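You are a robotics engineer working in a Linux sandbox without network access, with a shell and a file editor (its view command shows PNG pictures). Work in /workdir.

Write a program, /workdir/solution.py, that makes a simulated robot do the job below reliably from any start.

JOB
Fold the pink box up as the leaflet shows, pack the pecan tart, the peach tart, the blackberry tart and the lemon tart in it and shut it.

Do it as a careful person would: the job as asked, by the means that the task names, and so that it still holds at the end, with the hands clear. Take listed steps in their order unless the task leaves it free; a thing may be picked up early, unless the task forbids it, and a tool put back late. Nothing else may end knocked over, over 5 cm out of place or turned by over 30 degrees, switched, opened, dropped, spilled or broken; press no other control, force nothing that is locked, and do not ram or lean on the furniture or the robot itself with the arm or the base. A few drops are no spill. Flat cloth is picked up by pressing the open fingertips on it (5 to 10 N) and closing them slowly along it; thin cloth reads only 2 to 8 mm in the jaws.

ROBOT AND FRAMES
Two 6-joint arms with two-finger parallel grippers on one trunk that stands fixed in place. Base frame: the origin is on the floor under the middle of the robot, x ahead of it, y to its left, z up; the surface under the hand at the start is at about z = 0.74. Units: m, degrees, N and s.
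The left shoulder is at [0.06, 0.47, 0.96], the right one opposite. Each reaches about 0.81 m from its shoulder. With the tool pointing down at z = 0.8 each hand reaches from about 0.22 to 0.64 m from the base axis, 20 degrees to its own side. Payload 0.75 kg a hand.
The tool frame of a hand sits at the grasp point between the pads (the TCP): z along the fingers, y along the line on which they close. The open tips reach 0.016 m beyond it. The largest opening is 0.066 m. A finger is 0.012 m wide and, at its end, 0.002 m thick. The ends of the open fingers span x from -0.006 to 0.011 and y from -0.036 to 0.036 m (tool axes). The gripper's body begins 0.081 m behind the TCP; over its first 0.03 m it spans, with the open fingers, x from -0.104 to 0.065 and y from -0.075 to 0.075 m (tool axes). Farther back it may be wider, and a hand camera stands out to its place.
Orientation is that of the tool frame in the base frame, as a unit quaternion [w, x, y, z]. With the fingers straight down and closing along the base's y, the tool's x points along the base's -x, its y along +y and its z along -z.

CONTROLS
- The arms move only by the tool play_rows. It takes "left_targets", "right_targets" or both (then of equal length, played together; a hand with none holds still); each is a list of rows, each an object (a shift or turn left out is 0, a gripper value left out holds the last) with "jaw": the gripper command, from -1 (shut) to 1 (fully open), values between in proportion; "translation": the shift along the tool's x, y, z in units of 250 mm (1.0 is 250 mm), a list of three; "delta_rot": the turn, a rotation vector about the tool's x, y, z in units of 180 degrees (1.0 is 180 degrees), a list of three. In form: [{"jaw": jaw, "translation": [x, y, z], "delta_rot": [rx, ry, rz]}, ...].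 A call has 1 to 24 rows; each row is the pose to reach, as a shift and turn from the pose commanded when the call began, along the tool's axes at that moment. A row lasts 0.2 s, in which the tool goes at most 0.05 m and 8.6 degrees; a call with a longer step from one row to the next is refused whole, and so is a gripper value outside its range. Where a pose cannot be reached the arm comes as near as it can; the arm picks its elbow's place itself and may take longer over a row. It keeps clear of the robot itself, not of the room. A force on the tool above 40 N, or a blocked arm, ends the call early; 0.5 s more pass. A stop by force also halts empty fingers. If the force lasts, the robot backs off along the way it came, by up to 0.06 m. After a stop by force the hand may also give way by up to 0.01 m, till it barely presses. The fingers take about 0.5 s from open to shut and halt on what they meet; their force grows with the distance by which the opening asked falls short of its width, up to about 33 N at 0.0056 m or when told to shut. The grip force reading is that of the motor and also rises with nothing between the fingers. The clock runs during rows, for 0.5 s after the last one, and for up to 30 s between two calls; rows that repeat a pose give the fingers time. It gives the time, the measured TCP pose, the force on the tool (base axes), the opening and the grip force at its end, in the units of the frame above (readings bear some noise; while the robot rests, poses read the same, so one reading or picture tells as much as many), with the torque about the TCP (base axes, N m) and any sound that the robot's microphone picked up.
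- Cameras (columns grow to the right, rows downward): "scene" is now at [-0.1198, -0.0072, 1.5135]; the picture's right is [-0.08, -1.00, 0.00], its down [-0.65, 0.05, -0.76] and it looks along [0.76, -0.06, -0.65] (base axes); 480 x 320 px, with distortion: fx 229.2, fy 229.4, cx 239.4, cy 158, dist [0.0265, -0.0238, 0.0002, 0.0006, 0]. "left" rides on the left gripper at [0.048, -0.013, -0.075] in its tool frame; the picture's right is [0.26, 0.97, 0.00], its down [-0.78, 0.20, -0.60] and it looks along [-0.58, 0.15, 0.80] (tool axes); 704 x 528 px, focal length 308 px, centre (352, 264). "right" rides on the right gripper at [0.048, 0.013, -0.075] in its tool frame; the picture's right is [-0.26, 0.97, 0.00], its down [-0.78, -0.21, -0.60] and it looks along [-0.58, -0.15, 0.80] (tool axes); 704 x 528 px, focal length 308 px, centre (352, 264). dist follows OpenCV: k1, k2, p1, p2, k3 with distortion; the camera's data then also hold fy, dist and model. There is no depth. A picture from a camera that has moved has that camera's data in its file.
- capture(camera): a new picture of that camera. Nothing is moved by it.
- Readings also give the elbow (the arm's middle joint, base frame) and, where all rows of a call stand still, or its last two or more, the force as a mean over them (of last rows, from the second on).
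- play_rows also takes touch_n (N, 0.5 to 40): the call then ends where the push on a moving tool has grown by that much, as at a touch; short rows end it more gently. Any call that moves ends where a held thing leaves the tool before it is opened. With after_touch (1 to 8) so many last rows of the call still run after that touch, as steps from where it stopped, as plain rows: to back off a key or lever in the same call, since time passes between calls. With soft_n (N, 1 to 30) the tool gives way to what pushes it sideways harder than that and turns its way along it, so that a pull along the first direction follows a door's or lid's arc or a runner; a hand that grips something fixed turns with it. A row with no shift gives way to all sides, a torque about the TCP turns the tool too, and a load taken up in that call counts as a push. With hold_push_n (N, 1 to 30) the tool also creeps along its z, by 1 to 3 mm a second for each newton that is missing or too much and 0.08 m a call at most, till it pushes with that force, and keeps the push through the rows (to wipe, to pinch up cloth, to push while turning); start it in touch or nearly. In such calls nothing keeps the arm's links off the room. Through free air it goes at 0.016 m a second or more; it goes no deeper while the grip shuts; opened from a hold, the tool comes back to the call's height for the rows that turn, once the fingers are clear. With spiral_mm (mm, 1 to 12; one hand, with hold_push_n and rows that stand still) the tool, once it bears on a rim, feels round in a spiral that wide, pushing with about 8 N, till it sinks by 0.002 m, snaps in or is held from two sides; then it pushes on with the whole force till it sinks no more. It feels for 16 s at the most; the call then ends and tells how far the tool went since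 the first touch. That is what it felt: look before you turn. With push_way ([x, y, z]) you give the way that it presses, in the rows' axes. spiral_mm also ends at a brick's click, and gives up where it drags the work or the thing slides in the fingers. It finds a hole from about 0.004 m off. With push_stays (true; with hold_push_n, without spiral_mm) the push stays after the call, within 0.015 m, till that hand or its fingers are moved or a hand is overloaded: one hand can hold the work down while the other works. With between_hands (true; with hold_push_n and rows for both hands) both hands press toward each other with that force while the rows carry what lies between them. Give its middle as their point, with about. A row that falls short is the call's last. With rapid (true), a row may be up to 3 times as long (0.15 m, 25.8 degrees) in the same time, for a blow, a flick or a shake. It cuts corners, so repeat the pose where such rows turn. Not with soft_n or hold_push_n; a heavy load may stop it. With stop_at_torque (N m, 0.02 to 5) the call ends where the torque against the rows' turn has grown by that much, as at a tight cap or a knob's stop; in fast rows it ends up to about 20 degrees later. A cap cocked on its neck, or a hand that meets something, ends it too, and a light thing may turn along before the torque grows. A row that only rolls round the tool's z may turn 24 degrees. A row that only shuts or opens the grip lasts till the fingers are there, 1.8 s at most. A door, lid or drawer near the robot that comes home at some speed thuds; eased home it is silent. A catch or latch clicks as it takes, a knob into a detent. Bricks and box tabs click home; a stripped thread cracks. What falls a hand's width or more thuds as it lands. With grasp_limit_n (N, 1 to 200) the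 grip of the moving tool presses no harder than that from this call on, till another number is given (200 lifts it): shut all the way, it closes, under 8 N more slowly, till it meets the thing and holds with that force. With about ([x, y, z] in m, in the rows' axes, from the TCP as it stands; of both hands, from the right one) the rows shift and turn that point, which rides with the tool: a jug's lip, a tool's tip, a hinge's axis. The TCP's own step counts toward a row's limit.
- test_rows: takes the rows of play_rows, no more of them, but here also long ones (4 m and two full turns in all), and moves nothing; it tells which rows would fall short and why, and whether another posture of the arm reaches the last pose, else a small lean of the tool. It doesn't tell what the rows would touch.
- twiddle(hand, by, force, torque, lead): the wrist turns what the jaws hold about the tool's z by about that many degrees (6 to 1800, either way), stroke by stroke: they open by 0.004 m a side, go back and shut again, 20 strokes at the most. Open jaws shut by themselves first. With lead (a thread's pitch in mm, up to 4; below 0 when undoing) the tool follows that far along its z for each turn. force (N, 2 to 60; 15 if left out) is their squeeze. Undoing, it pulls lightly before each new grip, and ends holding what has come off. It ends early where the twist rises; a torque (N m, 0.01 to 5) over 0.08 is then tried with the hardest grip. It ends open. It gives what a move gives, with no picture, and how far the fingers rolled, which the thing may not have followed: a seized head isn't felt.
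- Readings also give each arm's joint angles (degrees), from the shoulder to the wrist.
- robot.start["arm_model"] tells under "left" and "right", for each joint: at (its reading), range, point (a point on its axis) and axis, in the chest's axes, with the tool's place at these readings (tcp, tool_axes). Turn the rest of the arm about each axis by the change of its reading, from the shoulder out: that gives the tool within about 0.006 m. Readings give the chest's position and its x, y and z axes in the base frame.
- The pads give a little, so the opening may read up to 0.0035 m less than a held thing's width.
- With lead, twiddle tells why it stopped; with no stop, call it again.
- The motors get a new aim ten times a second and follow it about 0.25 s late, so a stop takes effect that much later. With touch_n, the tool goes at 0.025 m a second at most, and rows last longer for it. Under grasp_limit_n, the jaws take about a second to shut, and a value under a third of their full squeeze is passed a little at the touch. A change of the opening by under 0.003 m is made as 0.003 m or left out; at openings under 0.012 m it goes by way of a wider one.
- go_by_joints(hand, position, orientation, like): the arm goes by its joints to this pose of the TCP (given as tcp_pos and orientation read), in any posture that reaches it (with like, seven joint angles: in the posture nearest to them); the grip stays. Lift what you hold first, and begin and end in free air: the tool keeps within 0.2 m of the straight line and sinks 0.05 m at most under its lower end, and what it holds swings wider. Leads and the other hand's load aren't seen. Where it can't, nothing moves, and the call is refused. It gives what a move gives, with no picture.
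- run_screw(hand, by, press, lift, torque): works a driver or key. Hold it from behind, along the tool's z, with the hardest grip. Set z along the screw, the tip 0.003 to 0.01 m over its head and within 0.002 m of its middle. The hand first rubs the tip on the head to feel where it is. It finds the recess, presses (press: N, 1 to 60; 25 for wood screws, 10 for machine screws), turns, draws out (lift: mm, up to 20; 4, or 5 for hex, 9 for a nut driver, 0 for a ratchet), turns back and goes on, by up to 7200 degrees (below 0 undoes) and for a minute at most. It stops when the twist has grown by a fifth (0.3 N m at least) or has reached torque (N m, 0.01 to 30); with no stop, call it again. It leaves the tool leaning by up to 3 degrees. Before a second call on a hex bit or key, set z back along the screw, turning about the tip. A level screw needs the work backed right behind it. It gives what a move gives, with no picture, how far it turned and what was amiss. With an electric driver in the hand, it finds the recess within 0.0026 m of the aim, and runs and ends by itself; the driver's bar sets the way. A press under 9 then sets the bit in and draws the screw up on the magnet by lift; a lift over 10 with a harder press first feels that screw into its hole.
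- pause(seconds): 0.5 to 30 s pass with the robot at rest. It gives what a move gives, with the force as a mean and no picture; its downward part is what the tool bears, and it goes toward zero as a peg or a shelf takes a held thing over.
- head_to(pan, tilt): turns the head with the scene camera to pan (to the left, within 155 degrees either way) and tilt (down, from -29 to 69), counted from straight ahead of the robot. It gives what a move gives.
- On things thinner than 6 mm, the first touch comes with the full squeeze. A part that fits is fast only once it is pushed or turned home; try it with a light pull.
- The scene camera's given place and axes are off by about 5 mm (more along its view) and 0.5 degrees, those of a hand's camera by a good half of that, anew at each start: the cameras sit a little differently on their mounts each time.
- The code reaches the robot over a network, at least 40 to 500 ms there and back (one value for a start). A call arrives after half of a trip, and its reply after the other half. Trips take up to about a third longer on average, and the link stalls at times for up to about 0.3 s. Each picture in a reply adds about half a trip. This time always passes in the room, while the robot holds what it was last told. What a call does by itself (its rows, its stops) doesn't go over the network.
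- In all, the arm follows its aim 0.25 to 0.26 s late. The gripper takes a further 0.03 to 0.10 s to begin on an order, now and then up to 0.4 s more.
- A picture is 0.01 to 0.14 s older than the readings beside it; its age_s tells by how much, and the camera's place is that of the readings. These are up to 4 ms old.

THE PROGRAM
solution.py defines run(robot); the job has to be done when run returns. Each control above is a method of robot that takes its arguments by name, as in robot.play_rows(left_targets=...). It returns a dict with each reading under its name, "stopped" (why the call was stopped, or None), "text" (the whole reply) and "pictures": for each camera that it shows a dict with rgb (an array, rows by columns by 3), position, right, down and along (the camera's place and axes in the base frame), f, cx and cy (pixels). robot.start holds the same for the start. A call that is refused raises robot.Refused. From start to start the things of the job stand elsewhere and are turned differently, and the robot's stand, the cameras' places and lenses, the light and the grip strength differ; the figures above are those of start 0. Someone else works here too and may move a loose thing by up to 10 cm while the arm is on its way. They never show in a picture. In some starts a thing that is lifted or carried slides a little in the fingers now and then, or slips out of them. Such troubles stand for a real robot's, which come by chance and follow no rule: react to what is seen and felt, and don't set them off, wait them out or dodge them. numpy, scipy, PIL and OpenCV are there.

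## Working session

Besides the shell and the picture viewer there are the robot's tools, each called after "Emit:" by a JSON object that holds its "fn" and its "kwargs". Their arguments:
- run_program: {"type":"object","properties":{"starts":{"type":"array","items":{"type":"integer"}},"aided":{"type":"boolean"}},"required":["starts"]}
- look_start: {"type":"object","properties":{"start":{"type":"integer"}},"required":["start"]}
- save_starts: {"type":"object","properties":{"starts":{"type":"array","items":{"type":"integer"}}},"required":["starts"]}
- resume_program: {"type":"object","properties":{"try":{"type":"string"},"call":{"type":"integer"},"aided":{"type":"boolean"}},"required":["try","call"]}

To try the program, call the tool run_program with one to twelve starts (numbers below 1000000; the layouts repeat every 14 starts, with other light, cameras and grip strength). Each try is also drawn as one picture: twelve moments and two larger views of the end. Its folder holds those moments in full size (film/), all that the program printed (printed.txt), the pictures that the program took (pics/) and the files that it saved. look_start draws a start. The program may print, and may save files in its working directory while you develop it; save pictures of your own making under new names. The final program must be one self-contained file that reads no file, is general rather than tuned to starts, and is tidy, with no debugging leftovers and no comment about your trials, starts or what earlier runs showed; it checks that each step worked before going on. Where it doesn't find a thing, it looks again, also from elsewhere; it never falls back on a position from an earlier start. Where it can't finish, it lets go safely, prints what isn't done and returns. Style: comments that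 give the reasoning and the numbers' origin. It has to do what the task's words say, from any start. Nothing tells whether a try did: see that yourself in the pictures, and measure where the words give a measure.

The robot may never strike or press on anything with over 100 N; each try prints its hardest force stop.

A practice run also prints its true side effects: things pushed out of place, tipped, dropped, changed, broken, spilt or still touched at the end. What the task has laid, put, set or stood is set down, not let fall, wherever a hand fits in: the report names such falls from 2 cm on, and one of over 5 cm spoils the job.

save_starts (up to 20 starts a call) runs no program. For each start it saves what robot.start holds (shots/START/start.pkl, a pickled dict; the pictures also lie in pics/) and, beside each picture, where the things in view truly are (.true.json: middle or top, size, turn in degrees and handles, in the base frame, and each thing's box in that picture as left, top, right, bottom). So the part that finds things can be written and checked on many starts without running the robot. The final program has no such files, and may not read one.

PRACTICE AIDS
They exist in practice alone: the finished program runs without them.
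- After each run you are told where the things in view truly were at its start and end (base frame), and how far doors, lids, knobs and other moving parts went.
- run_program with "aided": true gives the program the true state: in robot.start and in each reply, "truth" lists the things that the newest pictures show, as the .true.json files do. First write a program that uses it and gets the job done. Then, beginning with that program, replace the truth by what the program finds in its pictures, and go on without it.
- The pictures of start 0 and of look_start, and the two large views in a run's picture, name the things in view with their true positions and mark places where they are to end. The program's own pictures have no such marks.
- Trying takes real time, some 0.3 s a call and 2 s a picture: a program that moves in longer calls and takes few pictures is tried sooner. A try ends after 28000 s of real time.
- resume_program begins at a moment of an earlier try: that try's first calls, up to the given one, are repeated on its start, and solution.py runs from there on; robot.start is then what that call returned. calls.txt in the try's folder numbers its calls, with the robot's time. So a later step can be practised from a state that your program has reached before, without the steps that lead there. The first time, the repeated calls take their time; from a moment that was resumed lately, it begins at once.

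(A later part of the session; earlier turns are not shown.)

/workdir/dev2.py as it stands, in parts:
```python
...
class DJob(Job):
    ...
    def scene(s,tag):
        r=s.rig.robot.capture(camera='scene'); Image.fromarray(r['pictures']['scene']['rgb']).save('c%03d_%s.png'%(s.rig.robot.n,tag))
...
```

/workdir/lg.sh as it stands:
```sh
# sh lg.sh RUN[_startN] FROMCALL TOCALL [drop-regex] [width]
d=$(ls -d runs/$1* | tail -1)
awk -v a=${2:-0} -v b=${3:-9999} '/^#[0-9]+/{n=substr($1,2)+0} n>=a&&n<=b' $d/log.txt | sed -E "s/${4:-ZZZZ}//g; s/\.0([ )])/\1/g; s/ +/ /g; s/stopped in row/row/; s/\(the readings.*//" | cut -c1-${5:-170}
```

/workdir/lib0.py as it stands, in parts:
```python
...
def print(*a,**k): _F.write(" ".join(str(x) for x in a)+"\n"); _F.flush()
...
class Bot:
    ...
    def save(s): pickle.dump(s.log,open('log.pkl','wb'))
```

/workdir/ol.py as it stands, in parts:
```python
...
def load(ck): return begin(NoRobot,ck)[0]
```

View /workdir/dbg/a.png

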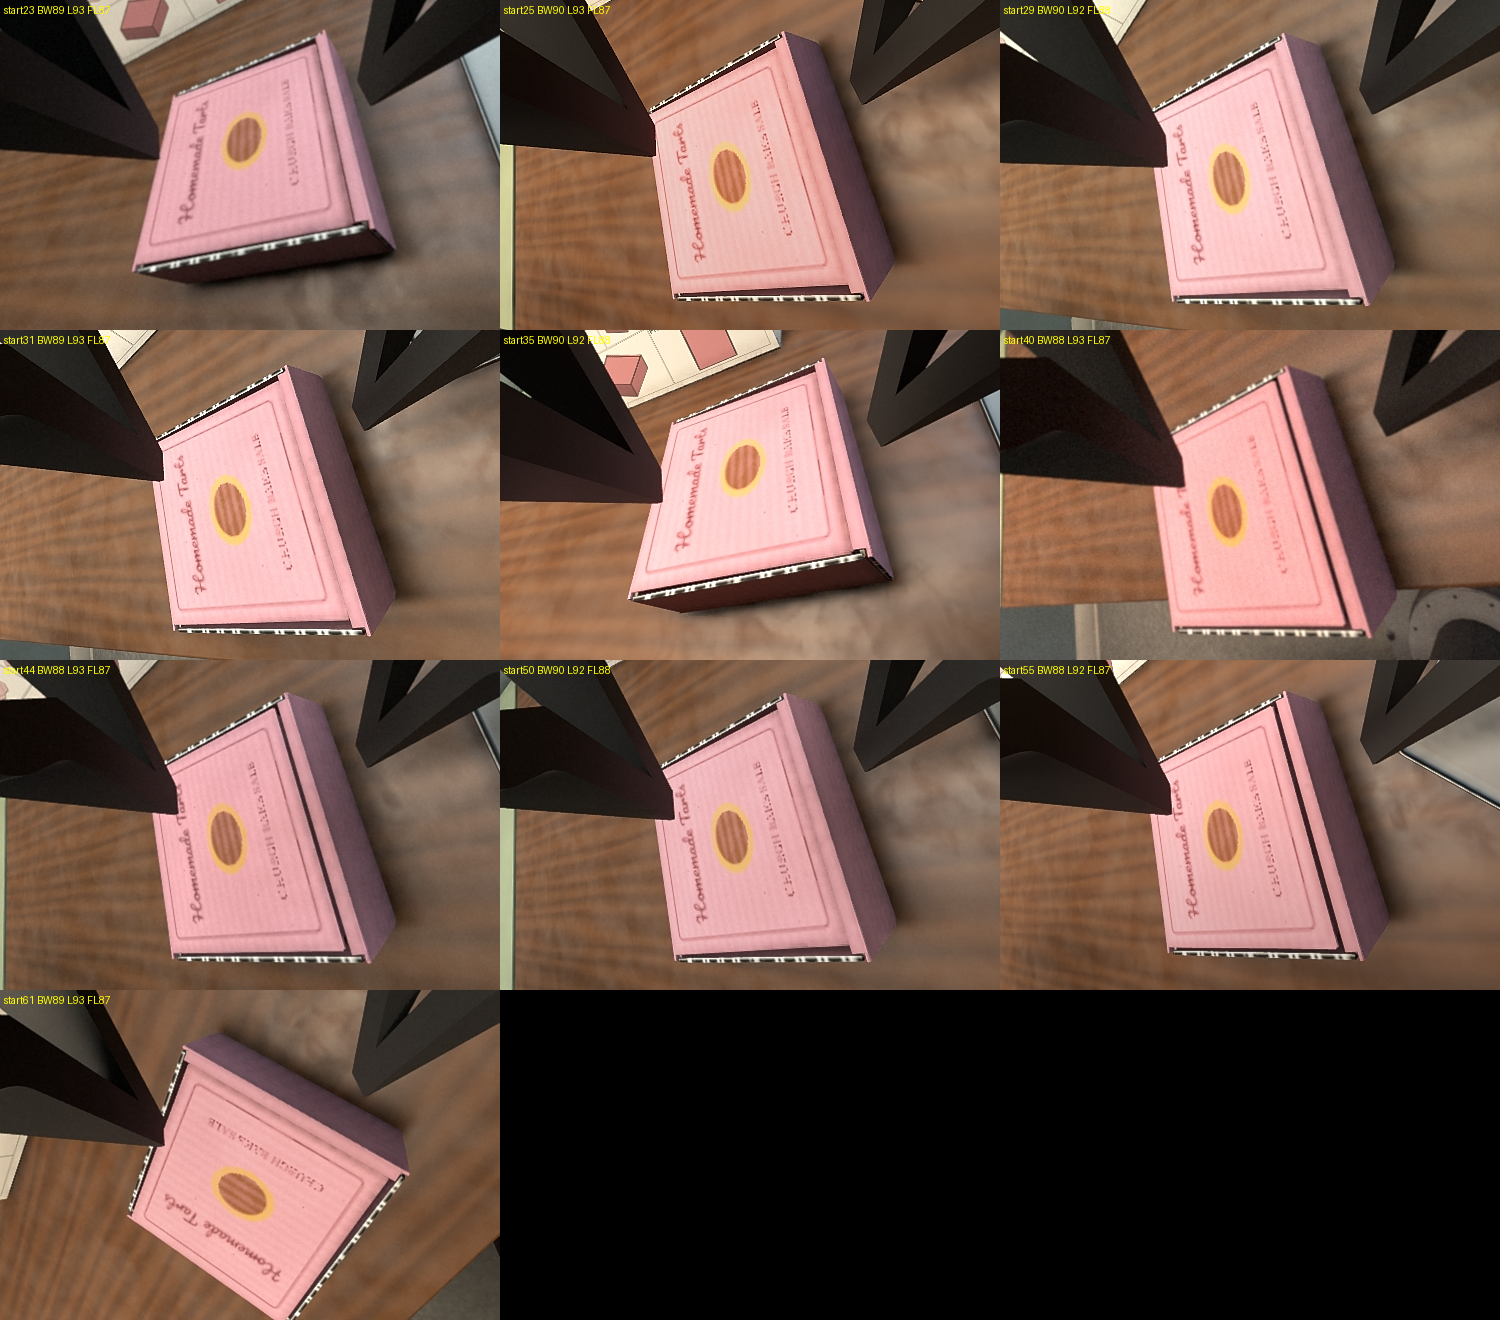

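```bash
cd /workdir && for s in 61 44 50 35; do echo == $s; grep -E "DONE|swung|tucked|ajar|home|END" runs/087_start$s/log.txt | sed -E 's/(FE|S)[+-]=[0-9]+ //g; s/(FW|WT|IW)=[0-9]+ //g' | tail -13 | cut -c1-140; done; cat p3_box.py | head -60
```

```text
== 61
#210 DONE turn in the front ears  (431.0 43.0 1.0) BE+=-8
#248 DONE lock the front wall  (428.0 46.0 1.0) BE-=-10 IW=99
#262 DONE turn in the back ears  (434.0 40.0 0.0) BE+=81 BE-=82 IW=98
#276 DONE raise the back wall  (437.0 44.0 1.0) BE+=81 BE-=82 BW=26
#401 DONE fold the lid's wings and flap  (430.0 41.0 4.0) BE+=80 BE-=81 BW=22 LID=-1 W+=89 W-=90 FL=66
#416 DONE set the box ready for packing  (418.0 -37.0 0.0) BE+=80 BE-=81 BW=22
#488 DONE pack the tarts  (418.0 -37.0 0.0) BE+=80 BE-=81 BW=22
#500 swung L e[2.9 1.9 1.5] F[-6  7  2] w0.0 (418.0 -38.0 0.0) LID=68 W+=89 W-=90 FL=66
#503 tucked R e[ 0.  -0.  -1.9] F[-6 -7  0] w0.0 (420.0 -38.0 1.0) LID=67 W+=89 W-=90 FL=102
#504 ajar L e[4.1 2.  3.3] F[-6  7  6] w0.0 (420.0 -38.0 1.0) LID=77 W+=89 W-=90 FL=104
#506 home L e[ 2.3  4.3 -4.3] F[-3  4  6] w0.0 (420.0 -39.0 1.0) LID=92 W+=89 W-=90 FL=88
#510 DONE shut the lid  (419.0 -39.0 1.0) LID=93 W+=89 W-=90 FL=87
#512 END  (419.0 -39.0 1.0) FL=87
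== 44
#202 DONE turn in the front ears  (430.0 33.0 0.0) BE+=-5
#240 DONE lock the front wall  (427.0 37.0 -1.0) IW=100
#255 DONE turn in the back ears  (431.0 29.0 0.0) BE+=85 BE-=83 IW=98
#268 DONE raise the back wall  (433.0 28.0 1.0) BE+=84 BE-=85 BW=32
#428 DONE fold the lid's wings and flap  (437.0 17.0 4.0) BE+=83 BE-=83 BW=26 LID=-1 W+=90 W-=88 FL=69
#443 DONE set the box ready for packing  (416.0 -45.0 0.0) BE+=83 BE-=83 BW=27
#519 DONE pack the tarts  (416.0 -45.0 0.0) BE+=83 BE-=83 BW=27
#532 swung L e[3.9 1.2 0.3] F[-4  6  4] w0.0 (416.0 -44.0 0.0) LID=69 W+=90 W-=88 FL=69
#535 tucked R e[-0.3  1.  -0.5] F[-6 -5  0] w0.0 (416.0 -45.0 0.0) LID=68 W+=90 W-=88 FL=102
#536 ajar L e[4.8 0.8 2. ] F[-6  8  5] w0.0 (417.0 -45.0 0.0) LID=77 W+=90 W-=88 FL=104
#538 home L e[ 2.5  2.9 -4.8] F[-5  7  7] w0.0 (416.0 -45.0 0.0) LID=92 W+=90 W-=88 FL=88
#542 DONE shut the lid  (416.0 -45.0 0.0) LID=93 W+=90 W-=88 FL=87
#544 END  (416.0 -45.0 0.0) FL=87
== 50
#207 DONE turn in the front ears  (434.0 38.0 2.0) BE+=-6
#244 DONE lock the front wall  (433.0 40.0 1.0) BE-=-2 IW=101
#259 DONE turn in the back ears  (439.0 35.0 1.0) BE+=80 BE-=85 IW=99
#274 DONE raise the back wall  (441.0 41.0 2.0) BE+=80 BE-=85 BW=23 LID=-1
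#393 DONE fold the lid's wings and flap  (430.0 36.0 6.0) BE+=80 BE-=84 BW=20 LID=-1 W+=90 W-=91 FL=60
#408 DONE set the box ready for packing  (422.0 -40.0 1.0) BE+=80 BE-=84 BW=21
#483 DONE pack the tarts  (422.0 -40.0 1.0) BE+=80 BE-=84 BW=21
#494 swung L e[ 4.8  1.3 -0.9] F[-6  7  2] w0.0 (422.0 -40.0 0.0) LID=69 W+=90 W-=90 FL=60
#497 tucked R e[ 0.3  0.  -0.9] F[-5 -6  0] w0.0 (424.0 -40.0 1.0) LID=68 W+=90 W-=90 FL=102
#498 ajar L e[6.5 1.9 2.9] F[-6  9  5] w0.0 (424.0 -40.0 1.0) LID=77 W+=90 W-=90 FL=104
#500 home L e[ 5.3  5.3 -4.1] F[-4  6  6] w0.0 (424.0 -40.0 1.0) LID=92 W+=90 W-=90 FL=88
#504 DONE shut the lid  (424.0 -40.0 1.0) LID=92 W+=90 W-=90 FL=88
#506 END  (424.0 -40.0 1.0) FL=88
== 35
#226 DONE turn in the front ears  (427.0 38.0 2.0) BE+=-9
#265 DONE lock the front wall  (422.0 41.0 1.0) IW=99
#280 DONE turn in the back ears  (428.0 35.0 1.0) BE+=86 BE-=84 IW=98
#293 DONE raise the back wall  (429.0 35.0 2.0) BE+=85 BE-=85 BW=32
#417 DONE fold the lid's wings and flap  (430.0 31.0 5.0) BE+=84 BE-=83 BW=27 LID=-1 W+=89 W-=90 FL=69
#432 DONE set the box ready for packing  (418.0 -38.0 1.0) BE+=84 BE-=83 BW=28
#500 DONE pack the tarts  (418.0 -38.0 1.0) BE+=84 BE-=83 BW=28
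#516 swung L e[2.8 1.2 1.4] F[-6  7  2] w0.0 (418.0 -38.0 1.0) LID=68 W+=89 W-=90 FL=69
#519 tucked R e[ 0.  2. -0.] F[-6 -5  0] w0.0 (419.0 -39.0 2.0) LID=68 W+=89 W-=90 FL=104
#520 ajar L e[4.3 1.2 5.2] F[-6 10  7] w0.0 (420.0 -39.0 2.0) LID=75 W+=89 W-=90 FL=106
#522 home L e[ 3.6  4.3 -3.9] F[-3  5  6] w0.0 (419.0 -39.0 2.0) LID=92 W+=89 W-=90 FL=88
#526 DONE shut the lid  (419.0 -39.0 2.0) BE-=90 LID=92 W-=90 FL=88
#528 END  (419.0 -39.0 2.0) FL=88


# ---------------------------------------------------------------- the box

CARD = 0.003
WALL = 0.0512                                  # from a wall's crease to its top edge
# The blank, in mm, as measured from above. The origin is the middle of the floor and y runs
# toward the lid. Each panel: parent, and its outline, which starts with the crease and runs
# counterclockwise. A name that ends in "+" has a mirror image at negative x.
_BLANK = {
    "floor": (None, [(-76.7, -81.5), (76.7, -81.5), (76.7, 81.5), (-76.7, 81.5)]),
    "side+": ("floor", [(76.5, 78.5), (76.5, -78.5), (127.7, -78.5), (127.7, 78.5)]),
    "front ear+": ("side+", [(125.8, -78.5), (79.7, -78.5), (79.7, -138), (115.5, -138), (125.8, -118)]),
    "back ear+": ("side+", [(79.5, 78.5), (125.8, 78.5), (125.8, 116.5), (115.5, 136.8), (79.5, 136.8)]),
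    "front wall": ("floor", [(78, -81.5), (-78, -81.5), (-78, -132.7), (78, -132.7)]),
    "wall top": ("front wall", [(74, -132.7), (-74, -132.7), (-74, -139.3), (74, -139.3)]),
    "inner wall": ("wall top", [(72.7, -139.3), (-72.7, -139.3), (-72.7, -188.2), (-59.5, -188.2),
                                (-59, -191.2), (-26.5, -191.2), (-26, -188.2), (26, -188.2),
                                (26.5, -191.2), (59, -191.2), (59.5, -188.2), (72.7, -188.2)]),
    "back wall": ("floor", [(-76.6, 81.5), (76.6, 81.5), (76.6, 133), (-76.6, 133)]),
    "lid": ("back wall", [(-72.3, 133), (72.3, 133), (72.3, 285.5), (-72.3, 285.5)]),
    "wing+": ("lid", [(71.5, 278.8), (71.5, 138), (80, 140.5), (88, 145), (97.2, 155), (107.3, 170),
                      (115, 185.5), (115, 263)]),
    "flap": ("lid", [(-68, 285.5), (68, 285.5), (55.3, 328.3), (-55.3, 328.3)]),
}
PANELS = {}
for _name, (_parent, _outline) in _BLANK.items():
    _outline = np.array(_outline) * MM
    PANELS[_name] = _parent, _outline
    if _name.endswith("+"):
        PANELS[_name.replace("+", "-")] = (_parent.replace("+", "-"),
                                           np.roll(_outline[::-1], 2, axis=0) * [-1, 1])
CREASES = [name for name in PANELS if name != "floor"]


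class Box:
    """Where the box stands and how far each crease is folded, in degrees."""

    def __init__(self, x, y, yaw):
        self.x, self.y, self.yaw = x, y, yaw
        self.angle = dict.fromkeys(CREASES, 0.0)

    def copy(self, **changes):
        twin = Box(self.x, self.y, self.yaw)
        twin.angle = dict(self.angle)
        twin.__dict__.update(changes)
        return twin

    def folded(self, angles):
        return self.copy(angle={**self.angle, **angles})

    @property
    def axes(self):
        return turn(Z, self.yaw)

    def point(self, x, y, z):
        """A point given from the middle of the floor, with z from the table."""
        return vec(self.x, self.y, TABLE) + self.axes @ vec(x, y, z)

    def frames(self):
```

```bash
cd /workdir && ls runs/087_start61/pics | tail -5; python3 - <<'E'
from PIL import Image
import glob
W=Image.new('RGB',(1600,800))
for k,s in enumerate((61,44,50,25)):
    im=Image.open(glob.glob('runs/087_start%d/c*_end.png'%s)[0]); print(im.size)
    W.paste(im.crop((170,120,310,240)).resize((400,343),Image.LANCZOS),(k*400,0))
    im=Image.open(sorted(glob.glob('runs/087_start%d/film/*.png'%s))[-1]); print(im.size)
W.save('dbg/a.png')
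E
```

```text
550_right.png
566_right.json
566_right.png
569_scene.json
569_scene.png
(480, 320)
(640, 400)
(480, 320)
(640, 400)
(480, 320)
(640, 400)
(480, 320)
(640, 400)
```

```bash
cd /workdir && for s in 25 23 29 31 40 55 35 44 50 61; do echo == $s $(grep -E "DONE pack" runs/087_start$s/log.txt | grep -oE "BE[+-]=[0-9]+") '|' $(awk '/DONE pack/{f=1;next} f' runs/087_start$s/log.txt | grep -E "^#" | grep -E "BE" | sed -E 's/^(#[0-9]+ [a-zA-Z]+).*\) /\1 /' | grep -oE "^#[0-9]+ [a-zA-Z]+|BE[+-]=[0-9]+"); done; python3 - <<'E'
import glob,pickle
for s in (25,61,35,44,50):
    fs=sorted(glob.glob('runs/087_start%d/v*.pkl'%s))
    v=pickle.load(open(fs[-1],'rb')); print(s,[(t['name'][9:],t.get('now')) for t in v['T'] if 'now' in t])
E
```

```text
== 25 BE+=82 BE-=85 |
== 23 BE+=82 BE-=85 |
== 29 BE+=81 BE-=81 |
== 31 BE+=90 BE-=83 |
== 40 BE+=84 BE-=84 |
== 55 BE+=88 BE-=82 |
== 35 BE+=84 BE-=83 | #526 DONE BE-=90
== 44 BE+=83 BE-=83 |
== 50 BE+=80 BE-=84 |
== 61 BE+=80 BE-=81 |
25 [('wall top', 81.1), ('front wall', 89.5), ('inner wall', 98.0), ('right front ear', 89.6), ('lid flap', 87.2), ('left front ear', 89.6), ('lid', 92.9), ('right lid wing', 89.9), ('right side', 89.5), ('left lid wing', 90.2)]
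61 [('wall top', 81.0), ('front wall', 89.5), ('inner wall', 98.1), ('lid flap', 87.0), ('right front ear', 89.6), ('left front ear', 89.6), ('lid', 93.1), ('right lid wing', 88.9), ('right side', 89.5), ('left lid wing', 90.2)]
35 [('wall top', 80.9), ('left front ear', 89.6), ('inner wall', 98.2), ('front wall', 89.5), ('lid flap', 88.1), ('left lid wing', 89.9), ('left side', 89.5), ('lid', 92.1), ('right front ear', 89.6), ('left back ear', 89.8)]
44 [('wall top', 80.7), ('front wall', 89.5), ('lid flap', 86.9), ('inner wall', 98.3), ('right front ear', 89.6), ('left front ear', 89.6), ('lid', 92.8), ('right lid wing', 90.0), ('right side', 89.5), ('left lid wing', 88.4)]
50 [('wall top', 80.0), ('front wall', 89.5), ('inner wall', 99.0), ('right front ear', 89.6), ('lid flap', 87.9), ('left front ear', 89.6), ('lid', 92.4), ('right lid wing', 89.9), ('right side', 89.5), ('left lid wing', 90.5)]
```

```bash
cd /workdir && python3 - <<'E'
from PIL import Image
import glob
W=Image.new('RGB',(1600,800))
for k,s in enumerate((61,44,50,25)):
    im=Image.open(glob.glob('runs/087_start%d/c*_end.png'%s)[0])
    import json,numpy as np
    js=json.load(open(sorted(glob.glob('runs/087_start%d/pics/*scene.json'%s))[-1]))
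    c=np.array([0.42,-0.02,0.77])-js['position']; z=c@js['along']; u=js['cx']+js['f']*(c@js['right'])/z; v=js['cy']+js['f']*(c@js['down'])/z
    W.paste(im.crop((int(u-35),int(v-35),int(u+35),int(v+35))).resize((400,400),Image.LANCZOS),(k*400,0))
    f=sorted(glob.glob('runs/087_start%d/v*.pkl'%s))[-1]
    import pickle
    W.paste(Image.fromarray(pickle.load(open(f,'rb'))['rgb']).rotate(180).crop((200,220,520,528)).resize((400,385),Image.LANCZOS),(k*400,400))
W.save('dbg/a.png')
E
```

```text
(no output)
```

View /workdir/dbg/a.png

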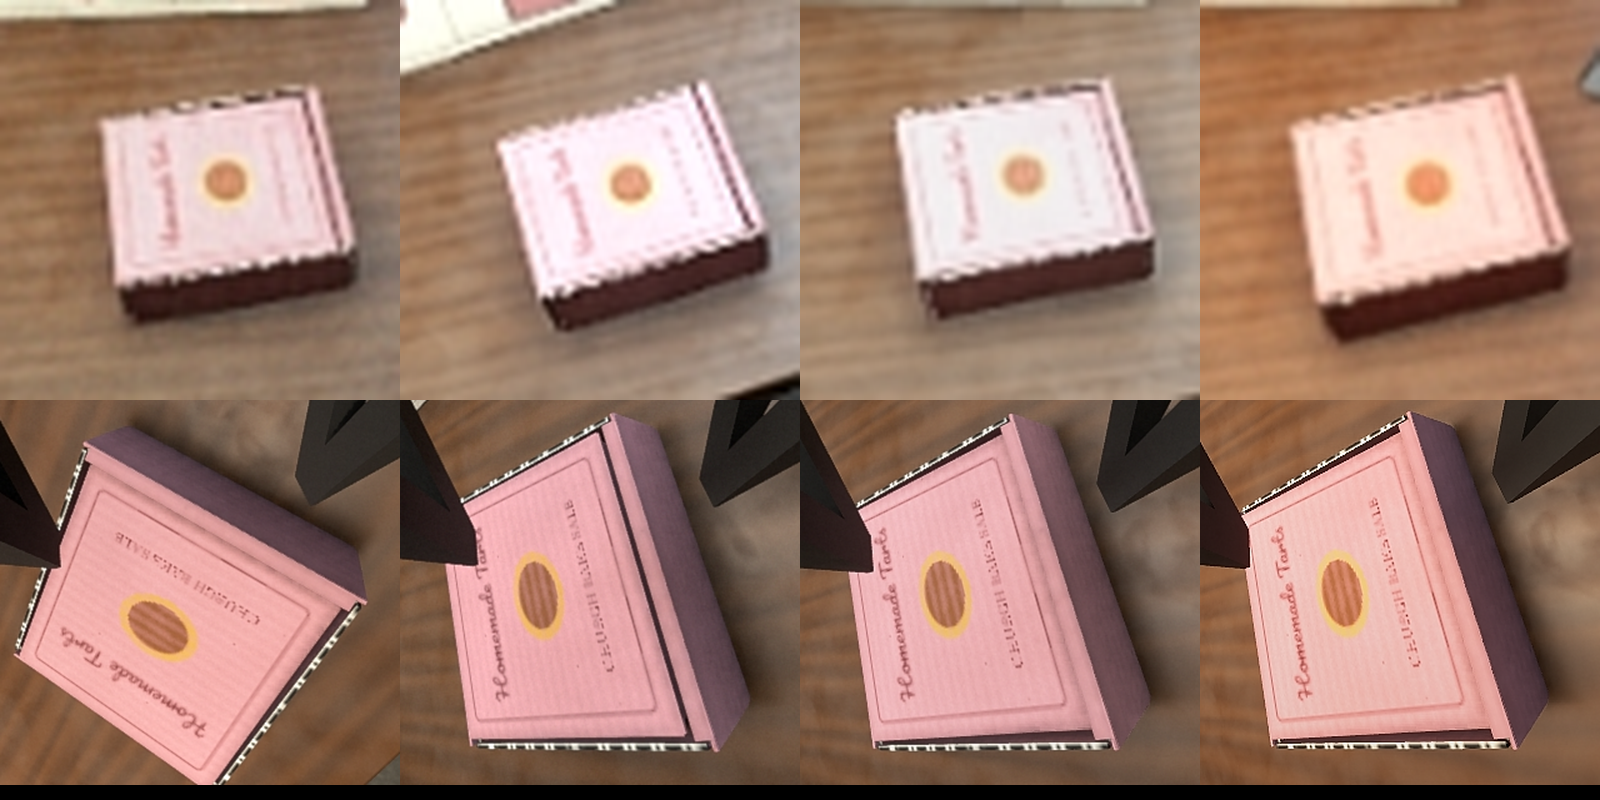

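```bash
cd /workdir && python3 - <<'E'
import glob,pickle
for s in (25,23,29,31,40,55,35,44,50,61):
    o=[]
    for ck in (8,9):
        T=pickle.load(open('runs/087_start%d/ck_%d.pkl'%(s,ck),'rb'))['T']
        o.append([T['pink box '+n]['now'] for n in ('left back ear','right back ear','back wall','lid')])
    print(s,o)
E
```

```text
25 [[84.8, 81.7, 25.8, -1.3], [89.6, 89.8, 89.6, 92.9]]
23 [[85.0, 81.9, 26.3, -1.7], [89.6, 81.9, 89.4, 93.0]]
29 [[81.1, 81.1, 23.9, -1.3], [89.6, 89.6, 89.8, 92.4]]
31 [[83.0, 89.6, 23.7, -1.3], [89.5, 89.8, 89.0, 92.9]]
40 [[84.1, 83.5, 27.0, -1.3], [89.4, 89.4, 87.5, 92.6]]
55 [[81.9, 87.7, 26.2, -1.3], [89.4, 87.7, 87.5, 92.4]]
35 [[83.0, 84.2, 27.7, -1.3], [89.8, 84.2, 90.3, 92.1]]
44 [[82.6, 82.7, 26.8, -1.5], [82.6, 89.4, 87.5, 92.8]]
50 [[84.0, 79.6, 20.6, -1.5], [84.0, 89.7, 90.1, 92.4]]
61 [[81.2, 80.3, 21.9, -1.3], [81.2, 89.5, 88.9, 93.1]]
```

```bash
cd /workdir; for d in runs/08[0-7]_*; do echo $d took=$(grep -c " took " $d/log.txt) $(grep -E " (took|over|put) " $d/log.txt | grep -oE "w[0-9.]+" | tr '\n' ' ') ; done; python3 - <<'E'
import glob,pickle,numpy as np
for d in sorted(glob.glob('runs/08[67]_*')):
    fs=sorted(glob.glob(d+'/v*.pkl')); last={}; out=[]
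    for f in fs:
        v=pickle.load(open(f,'rb'))
        for t in v['T'] or []:
            if t['name'].endswith(' tart') or 'sheet' in t['name']:
                c=np.array(t['centre'])
                if t['name'] in last and np.linalg.norm(c-last[t['name']])>0.004 and c[1]<-0.13: out.append((f[-8:-4],t['name'],((c-last[t['name']])*1000).round()))
                last[t['name']]=c
    print(d,out)
E
```

```text
runs/080_start0 took=4 w45.6 w45.6 w45.6 w40.8 w41.2 w41.2 w45.2 w45.2 w44.8 w42.0 w42.0 w42.0
runs/080_start1 took=0
runs/081_start12 took=4 w42.9 w42.9 w42.9 w44.1 w44.1 w44.1 w42.9 w41.8 w42.2 w42.6 w42.9 w42.9
runs/081_start7 took=4 w43.6 w43.8 w43.6 w44.4 w44.2 w44.2 w41.2 w41.6 w41.6 w42.8 w42.4 w42.4
runs/082_start13 took=4 w44.9 w44.0 w44.0 w45.1 w44.9 w44.9 w44.0 w44.0 w42.8 w45.2 w44.9 w45.1
runs/082_start2 took=4 w43.6 w43.6 w43.4 w46.0 w45.9 w45.9 w42.6 w43.3 w43.3 w42.6 w42.3 w42.3
runs/082_start3 took=4 w41.7 w42.1 w42.1 w43.5 w43.5 w43.5 w45.5 w45.5 w45.4 w42.4 w42.3 w42.3
runs/082_start4 took=4 w41.6 w40.1 w40.0 w44.5 w44.5 w44.3 w43.9 w44.1 w43.9 w41.8 w42.1 w41.9
runs/083_start2 took=0
runs/084_start3 took=0
runs/085_start2 took=0
runs/086_start15 took=4 w42.3 w42.3 w42.3 w44.1 w44.1 w43.7 w43.4 w43.0 w43.0 w41.6 w41.6 w41.3
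runs/086_start17 took=4 w42.6 w42.6 w42.6 w40.6 w40.6 w40.6 w42.6 w42.6 w42.6 w44.6 w44.6 w44.2
runs/086_start19 took=4 w44.4 w44.4 w44.4 w45.7 w45.7 w45.7 w43.5 w43.5 w43.5 w42.3 w42.8 w42.8
runs/086_start20 took=4 w41.0 w41.5 w41.8 w44.5 w44.5 w42.3 w44.5 w44.5 w44.5 w43.5 w43.5 w43.5
runs/086_start23 took=4 w42.7 w42.7 w42.3 w40.9 w41.6 w41.6 w42.3 w42.3 w42.3 w40.9 w40.3 w40.3
runs/086_start24 took=4 w44.2 w44.2 w44.3 w44.5 w44.5 w44.3 w46.0 w45.9 w45.9 w42.1 w42.4 w42.3
runs/086_start25 took=0
runs/087_start23 took=4 w42.3 w42.0 w42.0 w41.6 w41.6 w42.0 w41.3 w40.9 w40.9 w40.3 w40.9 w40.9
runs/087_start25 took=4 w42.6 w42.6 w42.6 w44.5 w44.5 w44.5 w41.8 w42.2 w42.2 w41.0 w41.4 w41.0
runs/087_start29 took=4 w42.1 w41.9 w41.9 w43.4 w43.2 w43.2 w44.2 w44.2 w43.9 w39.8 w40.0 w40.0
runs/087_start31 took=4 w44.8 w43.7 w42.6 w45.1 w43.1 w42.8 w45.9 w45.1 w45.1 w44.0 w43.1 w43.1
runs/087_start35 took=4 w42.9 w42.9 w42.9 w43.5 w43.5 w41.6 w42.6 w43.2 w43.2 w42.6 w42.9 w42.9
runs/087_start40 took=4 w44.4 w43.2 w43.2 w45.0 w45.0 w45.0 w44.4 w44.4 w43.5 w44.7 w44.1 w44.1
runs/087_start44 took=4 w42.2 w41.8 w41.8 w43.9 w43.5 w43.5 w42.8 w42.8 w42.5 w45.9 w45.9 w45.6
runs/087_start50 took=4 w44.8 w44.5 w44.2 w45.1 w45.1 w44.8 w43.2 w43.2 w43.2 w42.6 w42.6 w42.2
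runs/087_start55 took=4 w44.1 w44.1 w43.9 w43.7 w43.7 w43.7 w41.1 w41.4 w41.3 w41.8 w42.1 w42.1
runs/087_start61 took=4 w42.8 w43.2 w42.8 w44.6 w43.6 w43.6 w44.3 w44.3 w44.3 w45.0 w45.0 w44.6
runs/086_start15 []
runs/086_start17 [('v068', 'peach tart', array([15., 68.,  0.]))]
runs/086_start19 [('v076', 'blackberry tart', array([49., -4.,  0.]))]
runs/086_start20 []
runs/086_start23 []
runs/086_start24 [('v065', 'pecan tart', array([-14., -57.,   0.]))]
runs/086_start25 []
runs/087_start23 []
runs/087_start25 []
runs/087_start29 []
runs/087_start31 []
runs/087_start35 []
runs/087_start40 [('v073', 'blackberry tart', array([-28., -12.,   0.]))]
runs/087_start44 []
runs/087_start50 []
runs/087_start55 [('v081', 'blackberry tart', array([-60.,  32.,   0.]))]
runs/087_start61 []
```

```bash
cd /workdir && grep -E "TARTS|took|put" runs/087_start55/log.txt | sed -E 's/ r2[0-9.]+//g; s/ [01]\.[0-9][0-9]//g' | cut -c1-170 | sed -n 8,24p; python3 - <<'E'
import glob,pickle,numpy as np
for d in sorted(glob.glob('runs/08[0-7]_*')):
    fs=sorted(glob.glob(d+'/v*.pkl')); out=[]
    for f in fs[8:]:
        v=pickle.load(open(f,'rb')); e,t=v['exp'],v['truth']
        if t and np.hypot(e['x']-t['x'],e['y']-t['y'])>0.033: out.append((f[-7:-4],round((t['x']-e['x'])*1000),round((t['y']-e['y'])*1000)))
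    if out: print(d,out)
E
```

```text
TARTS76 peac [ 3.5 -2.5]; lemo [ 3.2 -3.3] next
TARTS77 peac [ 3.8 -2.5] next
#479 took R e[ 1.4 -2.3 -1. ] F[0 0 3] w43.7 (415.0 -35.0 1.0) S+=89 S-=89 FE+=90 FE-=90 BE-=82 FW=90 WT=82 IW=98 FL=70
#485 put R e[-0.2 -1.2  0. ] F[-2 -1  4] w43.7 (415.0 -35.0 1.0) S+=89 S-=89 FE+=90 FE-=90 BE+=88 BE-=82 FW=90 WT=82 IW=98 BW=27
TARTS79 peac [ 8.6 -1.5]; peca [ 7.1 -0.7] next
TARTS80 blac [ 3.4 -3.8]; lemo [ 1.4 -3.1] next
TARTS81 blac [ 3.2 -2.2]; lemo [ 1.7 -4. ] next
TARTS83 peac [ 6.3 -3.3]; peca [ 5.2 -2.4] next
TARTS84 blac [ 4.1 -2.7] next 0.4
TARTS85 blac [ 4.7 -2.8] next
#507 took R e[ 0.3 -1.3 -1.6] F[-1  0  2] w41.1 (415.0 -35.0 1.0) S+=89 S-=89 FE+=90 FE-=90 BE+=88 FW=90 WT=82 IW=98 FL=70
#513 put R e[-1.2  0.7  3.5] F[1 2 3] w41.3 (415.0 -35.0 1.0) S+=89 S-=89 FE+=90 FE-=90 BE+=88 BE-=82 FW=90 WT=82 IW=98 BW=27
TARTS87 peac [ 5.6 -2.3]; blac [ 5.5 -2. ]; peca [ 5.5 -2.6] next
TARTS88 lemo [ 3.  -2.9] next
TARTS89 lemo [ 3.  -3.4] next
#526 took R e[-1.5  0.7 -0.8] F[0 0 4] w41.8 (414.0 -34.0 0.0) S+=89 S-=89 FE+=90 FE-=90 FW=90 WT=82 IW=98 W-=90 FL=70
#532 put R e[0.5 1.2 4.3] F[1 2 3] w42.1 (414.0 -34.0 0.0) S+=89 S-=89 FE+=90 FE-=90 BE+=88 BE-=82 FW=90 WT=82 IW=98 BW=26
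runs/082_start2 [('010', -12, -32), ('089', 27, 245), ('090', 27, 245), ('091', 27, 245), ('092', 27, 245), ('093', 27, 245), ('094', 27, 245), ('095', 23, 237), ('096', 23, 237), ('097', 23, 237), ('098', 23, 237), ('099', 23, 237), ('100', 23, 237), ('101', 23, 237), ('102', 23, 237), ('103', 23, 237), ('104', 23, 237)]
runs/082_start3 [('091', 2, -54), ('092', 1, -54), ('093', 1, -54), ('094', 1, -54), ('095', 1, -54), ('096', -86, 116), ('097', -84, 178), ('098', -84, 178), ('099', -84, 178), ('100', -216, 546), ('101', -216, 546), ('102', -228, 570)]
runs/083_start2 [('095', 134, 59), ('096', 134, 59), ('097', 134, 59), ('098', 134, 59), ('099', 134, 59), ('100', 134, 59)]
runs/084_start3 [('101', -165, -97), ('102', -166, -97), ('103', -166, -97), ('104', -166, -97), ('105', -166, -97), ('106', -166, -97), ('107', -62, -69), ('108', -62, -69), ('109', -62, -69), ('110', -62, -69)]
```

```bash
cd /workdir && D='sd [0-9. ]+|\| true.*'; sh lg.sh 087_start23 102 122 "$D" 130 | head -24; echo; sh lg.sh 087_start29 84 91 "$D" 130; for d in runs/08[0-7]_*; do awk -v d=$d '/STOP/ && /40 N/{print d, $2,$6, "after:", last} /^#/{last=$1" "$2" "$3" "$4" "$5" "$6" "$7" "$8" "$9" "$10" "$11}' $d/log.txt; done | grep -v -E "08[2-4]_start[23]|086_start23" | cut -c6-150
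```

```text
#102 pinch L e[ 0.3 0.2 -0.8] F[-5 3 19] w58.8 (428 206 14) S+=51 S-=22
#103 t10 L e[-0.4 0.2 -0.5] F[-7 2 18] w57.4 (428 206 14) S+=51 S-=35
#104 t21 L e[-0.7 0.4 -1.2] F[-9 2 19] w54.2 (428 206 13) S+=51 S-=48
#105 t31 L e[-2.1 0.3 -1. ] F[-12 1 24] w50 (429 206 13) S+=51 S-=58
#106 t42 L e[-4. 0.6 -0.7] F[-12 0 23] w45.1 (429 206 13) S+=51 S-=67
 STOP 108 row 2 (left hand): the force on the tool passed its limit at 40 N 
 resync F [1.7, -1.4, 3.5] [ 2.5 -1.8 5.1]
 anchor 109 left [-0.9 0.7 0.8]
LOOK22 (432.2 202.3 13.4) S-=35 sup 96/111 
#115 pinch L e[ 7.4 1.1 -0.7] F[ 2 -1 15] w44.4 (435 205 14) S+=51 S-=56
#116 t10 L e[ 5. 1.3 -1.6] F[-2 0 15] w31.8 (435 205 14) S+=51 S-=81
#117 t21 L e[ 4.1 1.6 -2.1] F[-6 1 16] w19.9 (435 205 14) S+=51 S-=104
 STOP 119 row 2 (left hand): the force on the tool passed its limit at 40 N 
 resync F [-0.3, 1.4, 5.9] [ 2.1 -1.7 4.4]
 anchor 120 left [2. 1.4 2.4]
LOOK23 FAILED (432.2 202.3 13.4) S-=35 sup 17/118 
LOOK24 (452.3 203.1 15.1) S-=54 sup 164/196 
LOOK25 (452.6 202.9 15.2) sup 109/123 
LOOK26 (453.2 203 14.9) S+=51 sup 100/110 

#84 pinch L e[ 1.1 -0.1 -0.5] F[11 -4 14] w61.6 (436 191 -159) S+=64 S-=6
#85 t10 L e[ 0.2 -1. -0.4] F[11 -5 14] w61.1 (435 191 -159) S+=64 S-=18
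#86 t21 L e[ 0.7 -2.3 -0.2] F[12 -4 15] w59.8 (434 190 -158) S+=64 S-=30
#87 t31 L e[ 0.4 -3.1 -0.4] F[ 9 -2 17] w56.2 (431 189 -157) S+=64 S-=41
#88 t42 L e[-1.9 -3.4 0.2] F[12 -2 23] w51.5 (430 189 -157) S+=64 S-=50
 STOP 89 row 3 (left hand): the force on the tool passed its limit at 40 N 
 resync F [-1.8, 2.4, 3.6] [ 2.3 -1.9 6.6]
 anchor 90 left [-0.2 -1.4 5.3]
LOOK15 (422.6 182.6 -156.9) S-=22 sup 166/171 
080_start0 124 21 after: #114 t42 L e[ 3.5 2.1 -4.6] F[-7 0 21] w11.2
081_start12 84 4 after: #83 t31 L e[ 8.4 -3.7 -6. ] F[-1 2 16]
081_start7 149 17 after: #139 most 153 inset 48 limit 36 L e[2.4 2.7 0.
082_start4 54 2 after: #53 t31 L e[-0.8 0.9 -0.5] F[ 6 -4 15] w46.8
086_start15 66 2 after: #64 t21 L e[-2.5 -1.5 -1.4] F[-7 1 19] w16.4 (436.0
086_start15 532 13 after: #521 DONE pack the tarts (419.0 -40.0 1.0) S+=89 S-=89 FE+=90
086_start17 293 3 after: #291 t21 L e[ 7. 1.9 -4. ] F[-1 -1 8]
087_start23 108 2 after: #106 t42 L e[-4. 0.6 -0.7] F[-12 0 23] w45.1 (429.0
087_start23 119 2 after: #117 t21 L e[ 4.1 1.6 -2.1] F[-6 1 16] w19.9
087_start23 146 2 after: #134 most 153 inset 29 limit 40 L e[ 2.6 2.9
087_start29 89 3 after: #88 t42 L e[-1.9 -3.4 0.2] F[12 -2 23] w51.5 (430.0
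```

```bash
cd /workdir && sed -n 60,103p p3_box.py; python3 -m pyflakes --version; python3 -m pycodestyle --version; python3 -m flake8 --version; python3 --version; cp p*.py old/ 2>/dev/null; mkdir -p old/v087 && cp p[1-6]*.py old/v087/
```

```text
    def frames(self):
        """For each panel (R, t), which take the flat blank's mid-plane to the base frame."""
        frames = {"floor": (self.axes, self.point(0, 0, CARD / 2))}
        for name in CREASES:
            parent, outline = PANELS[name]
            R, t = frames[parent]
            a, b = np.c_[outline[:2], [0, 0]]
            fold = turn(unit(b - a), self.angle[name])
            frames[name] = R @ fold, t + R @ (a - fold @ a)
        return frames

    def crease(self, name):
        """The crease's middle, and the ways outward, along it and inward-up, with the flap unfolded."""
        parent, outline = PANELS[name]
        R, t = self.frames()[parent]
        a, b = np.c_[outline[:2], [0, 0]]
        along = unit(b - a)
        return t + R @ (a + b) / 2, R @ np.cross(Z, along), R @ along, R[:, 2]

    def edge(self, name):
        """How far out from its crease, and how high over it, a flap ends."""
        return reach_of(name) * vec(cos(self.angle[name]), sin(self.angle[name]))

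    def edge_on(self, names, eye):
        """The box with these flaps pointing at the eye."""
        angles = {}
        for name in names:
            middle, out, _, up = self.crease(name)
            angles[name] = np.degrees(np.arctan2((eye - middle) @ up, (eye - middle) @ out))
        return self.folded({name: angle for name, angle in angles.items() if 0 < angle < 115})

    def corners(self):
        return np.vstack([t + PANELS[name][1] @ R[:, :2].T for name, (R, t) in self.frames().items()])

    def middle(self, name):
        R, t = self.frames()[name]
        return t + R @ np.r_[PANELS[name][1].mean(0), 0]


def reach_of(name):
    """How far a flap stands out from its crease."""
    outline = PANELS[name][1]
    along = unit(outline[1] - outline[0])
    return ((outline - outline[0]) @ [-along[1], along[0]]).max()
Python 3.13.15
python3.13: No module named pyflakes
python3.13: No module named pycodestyle
python3.13: No module named flake8
```

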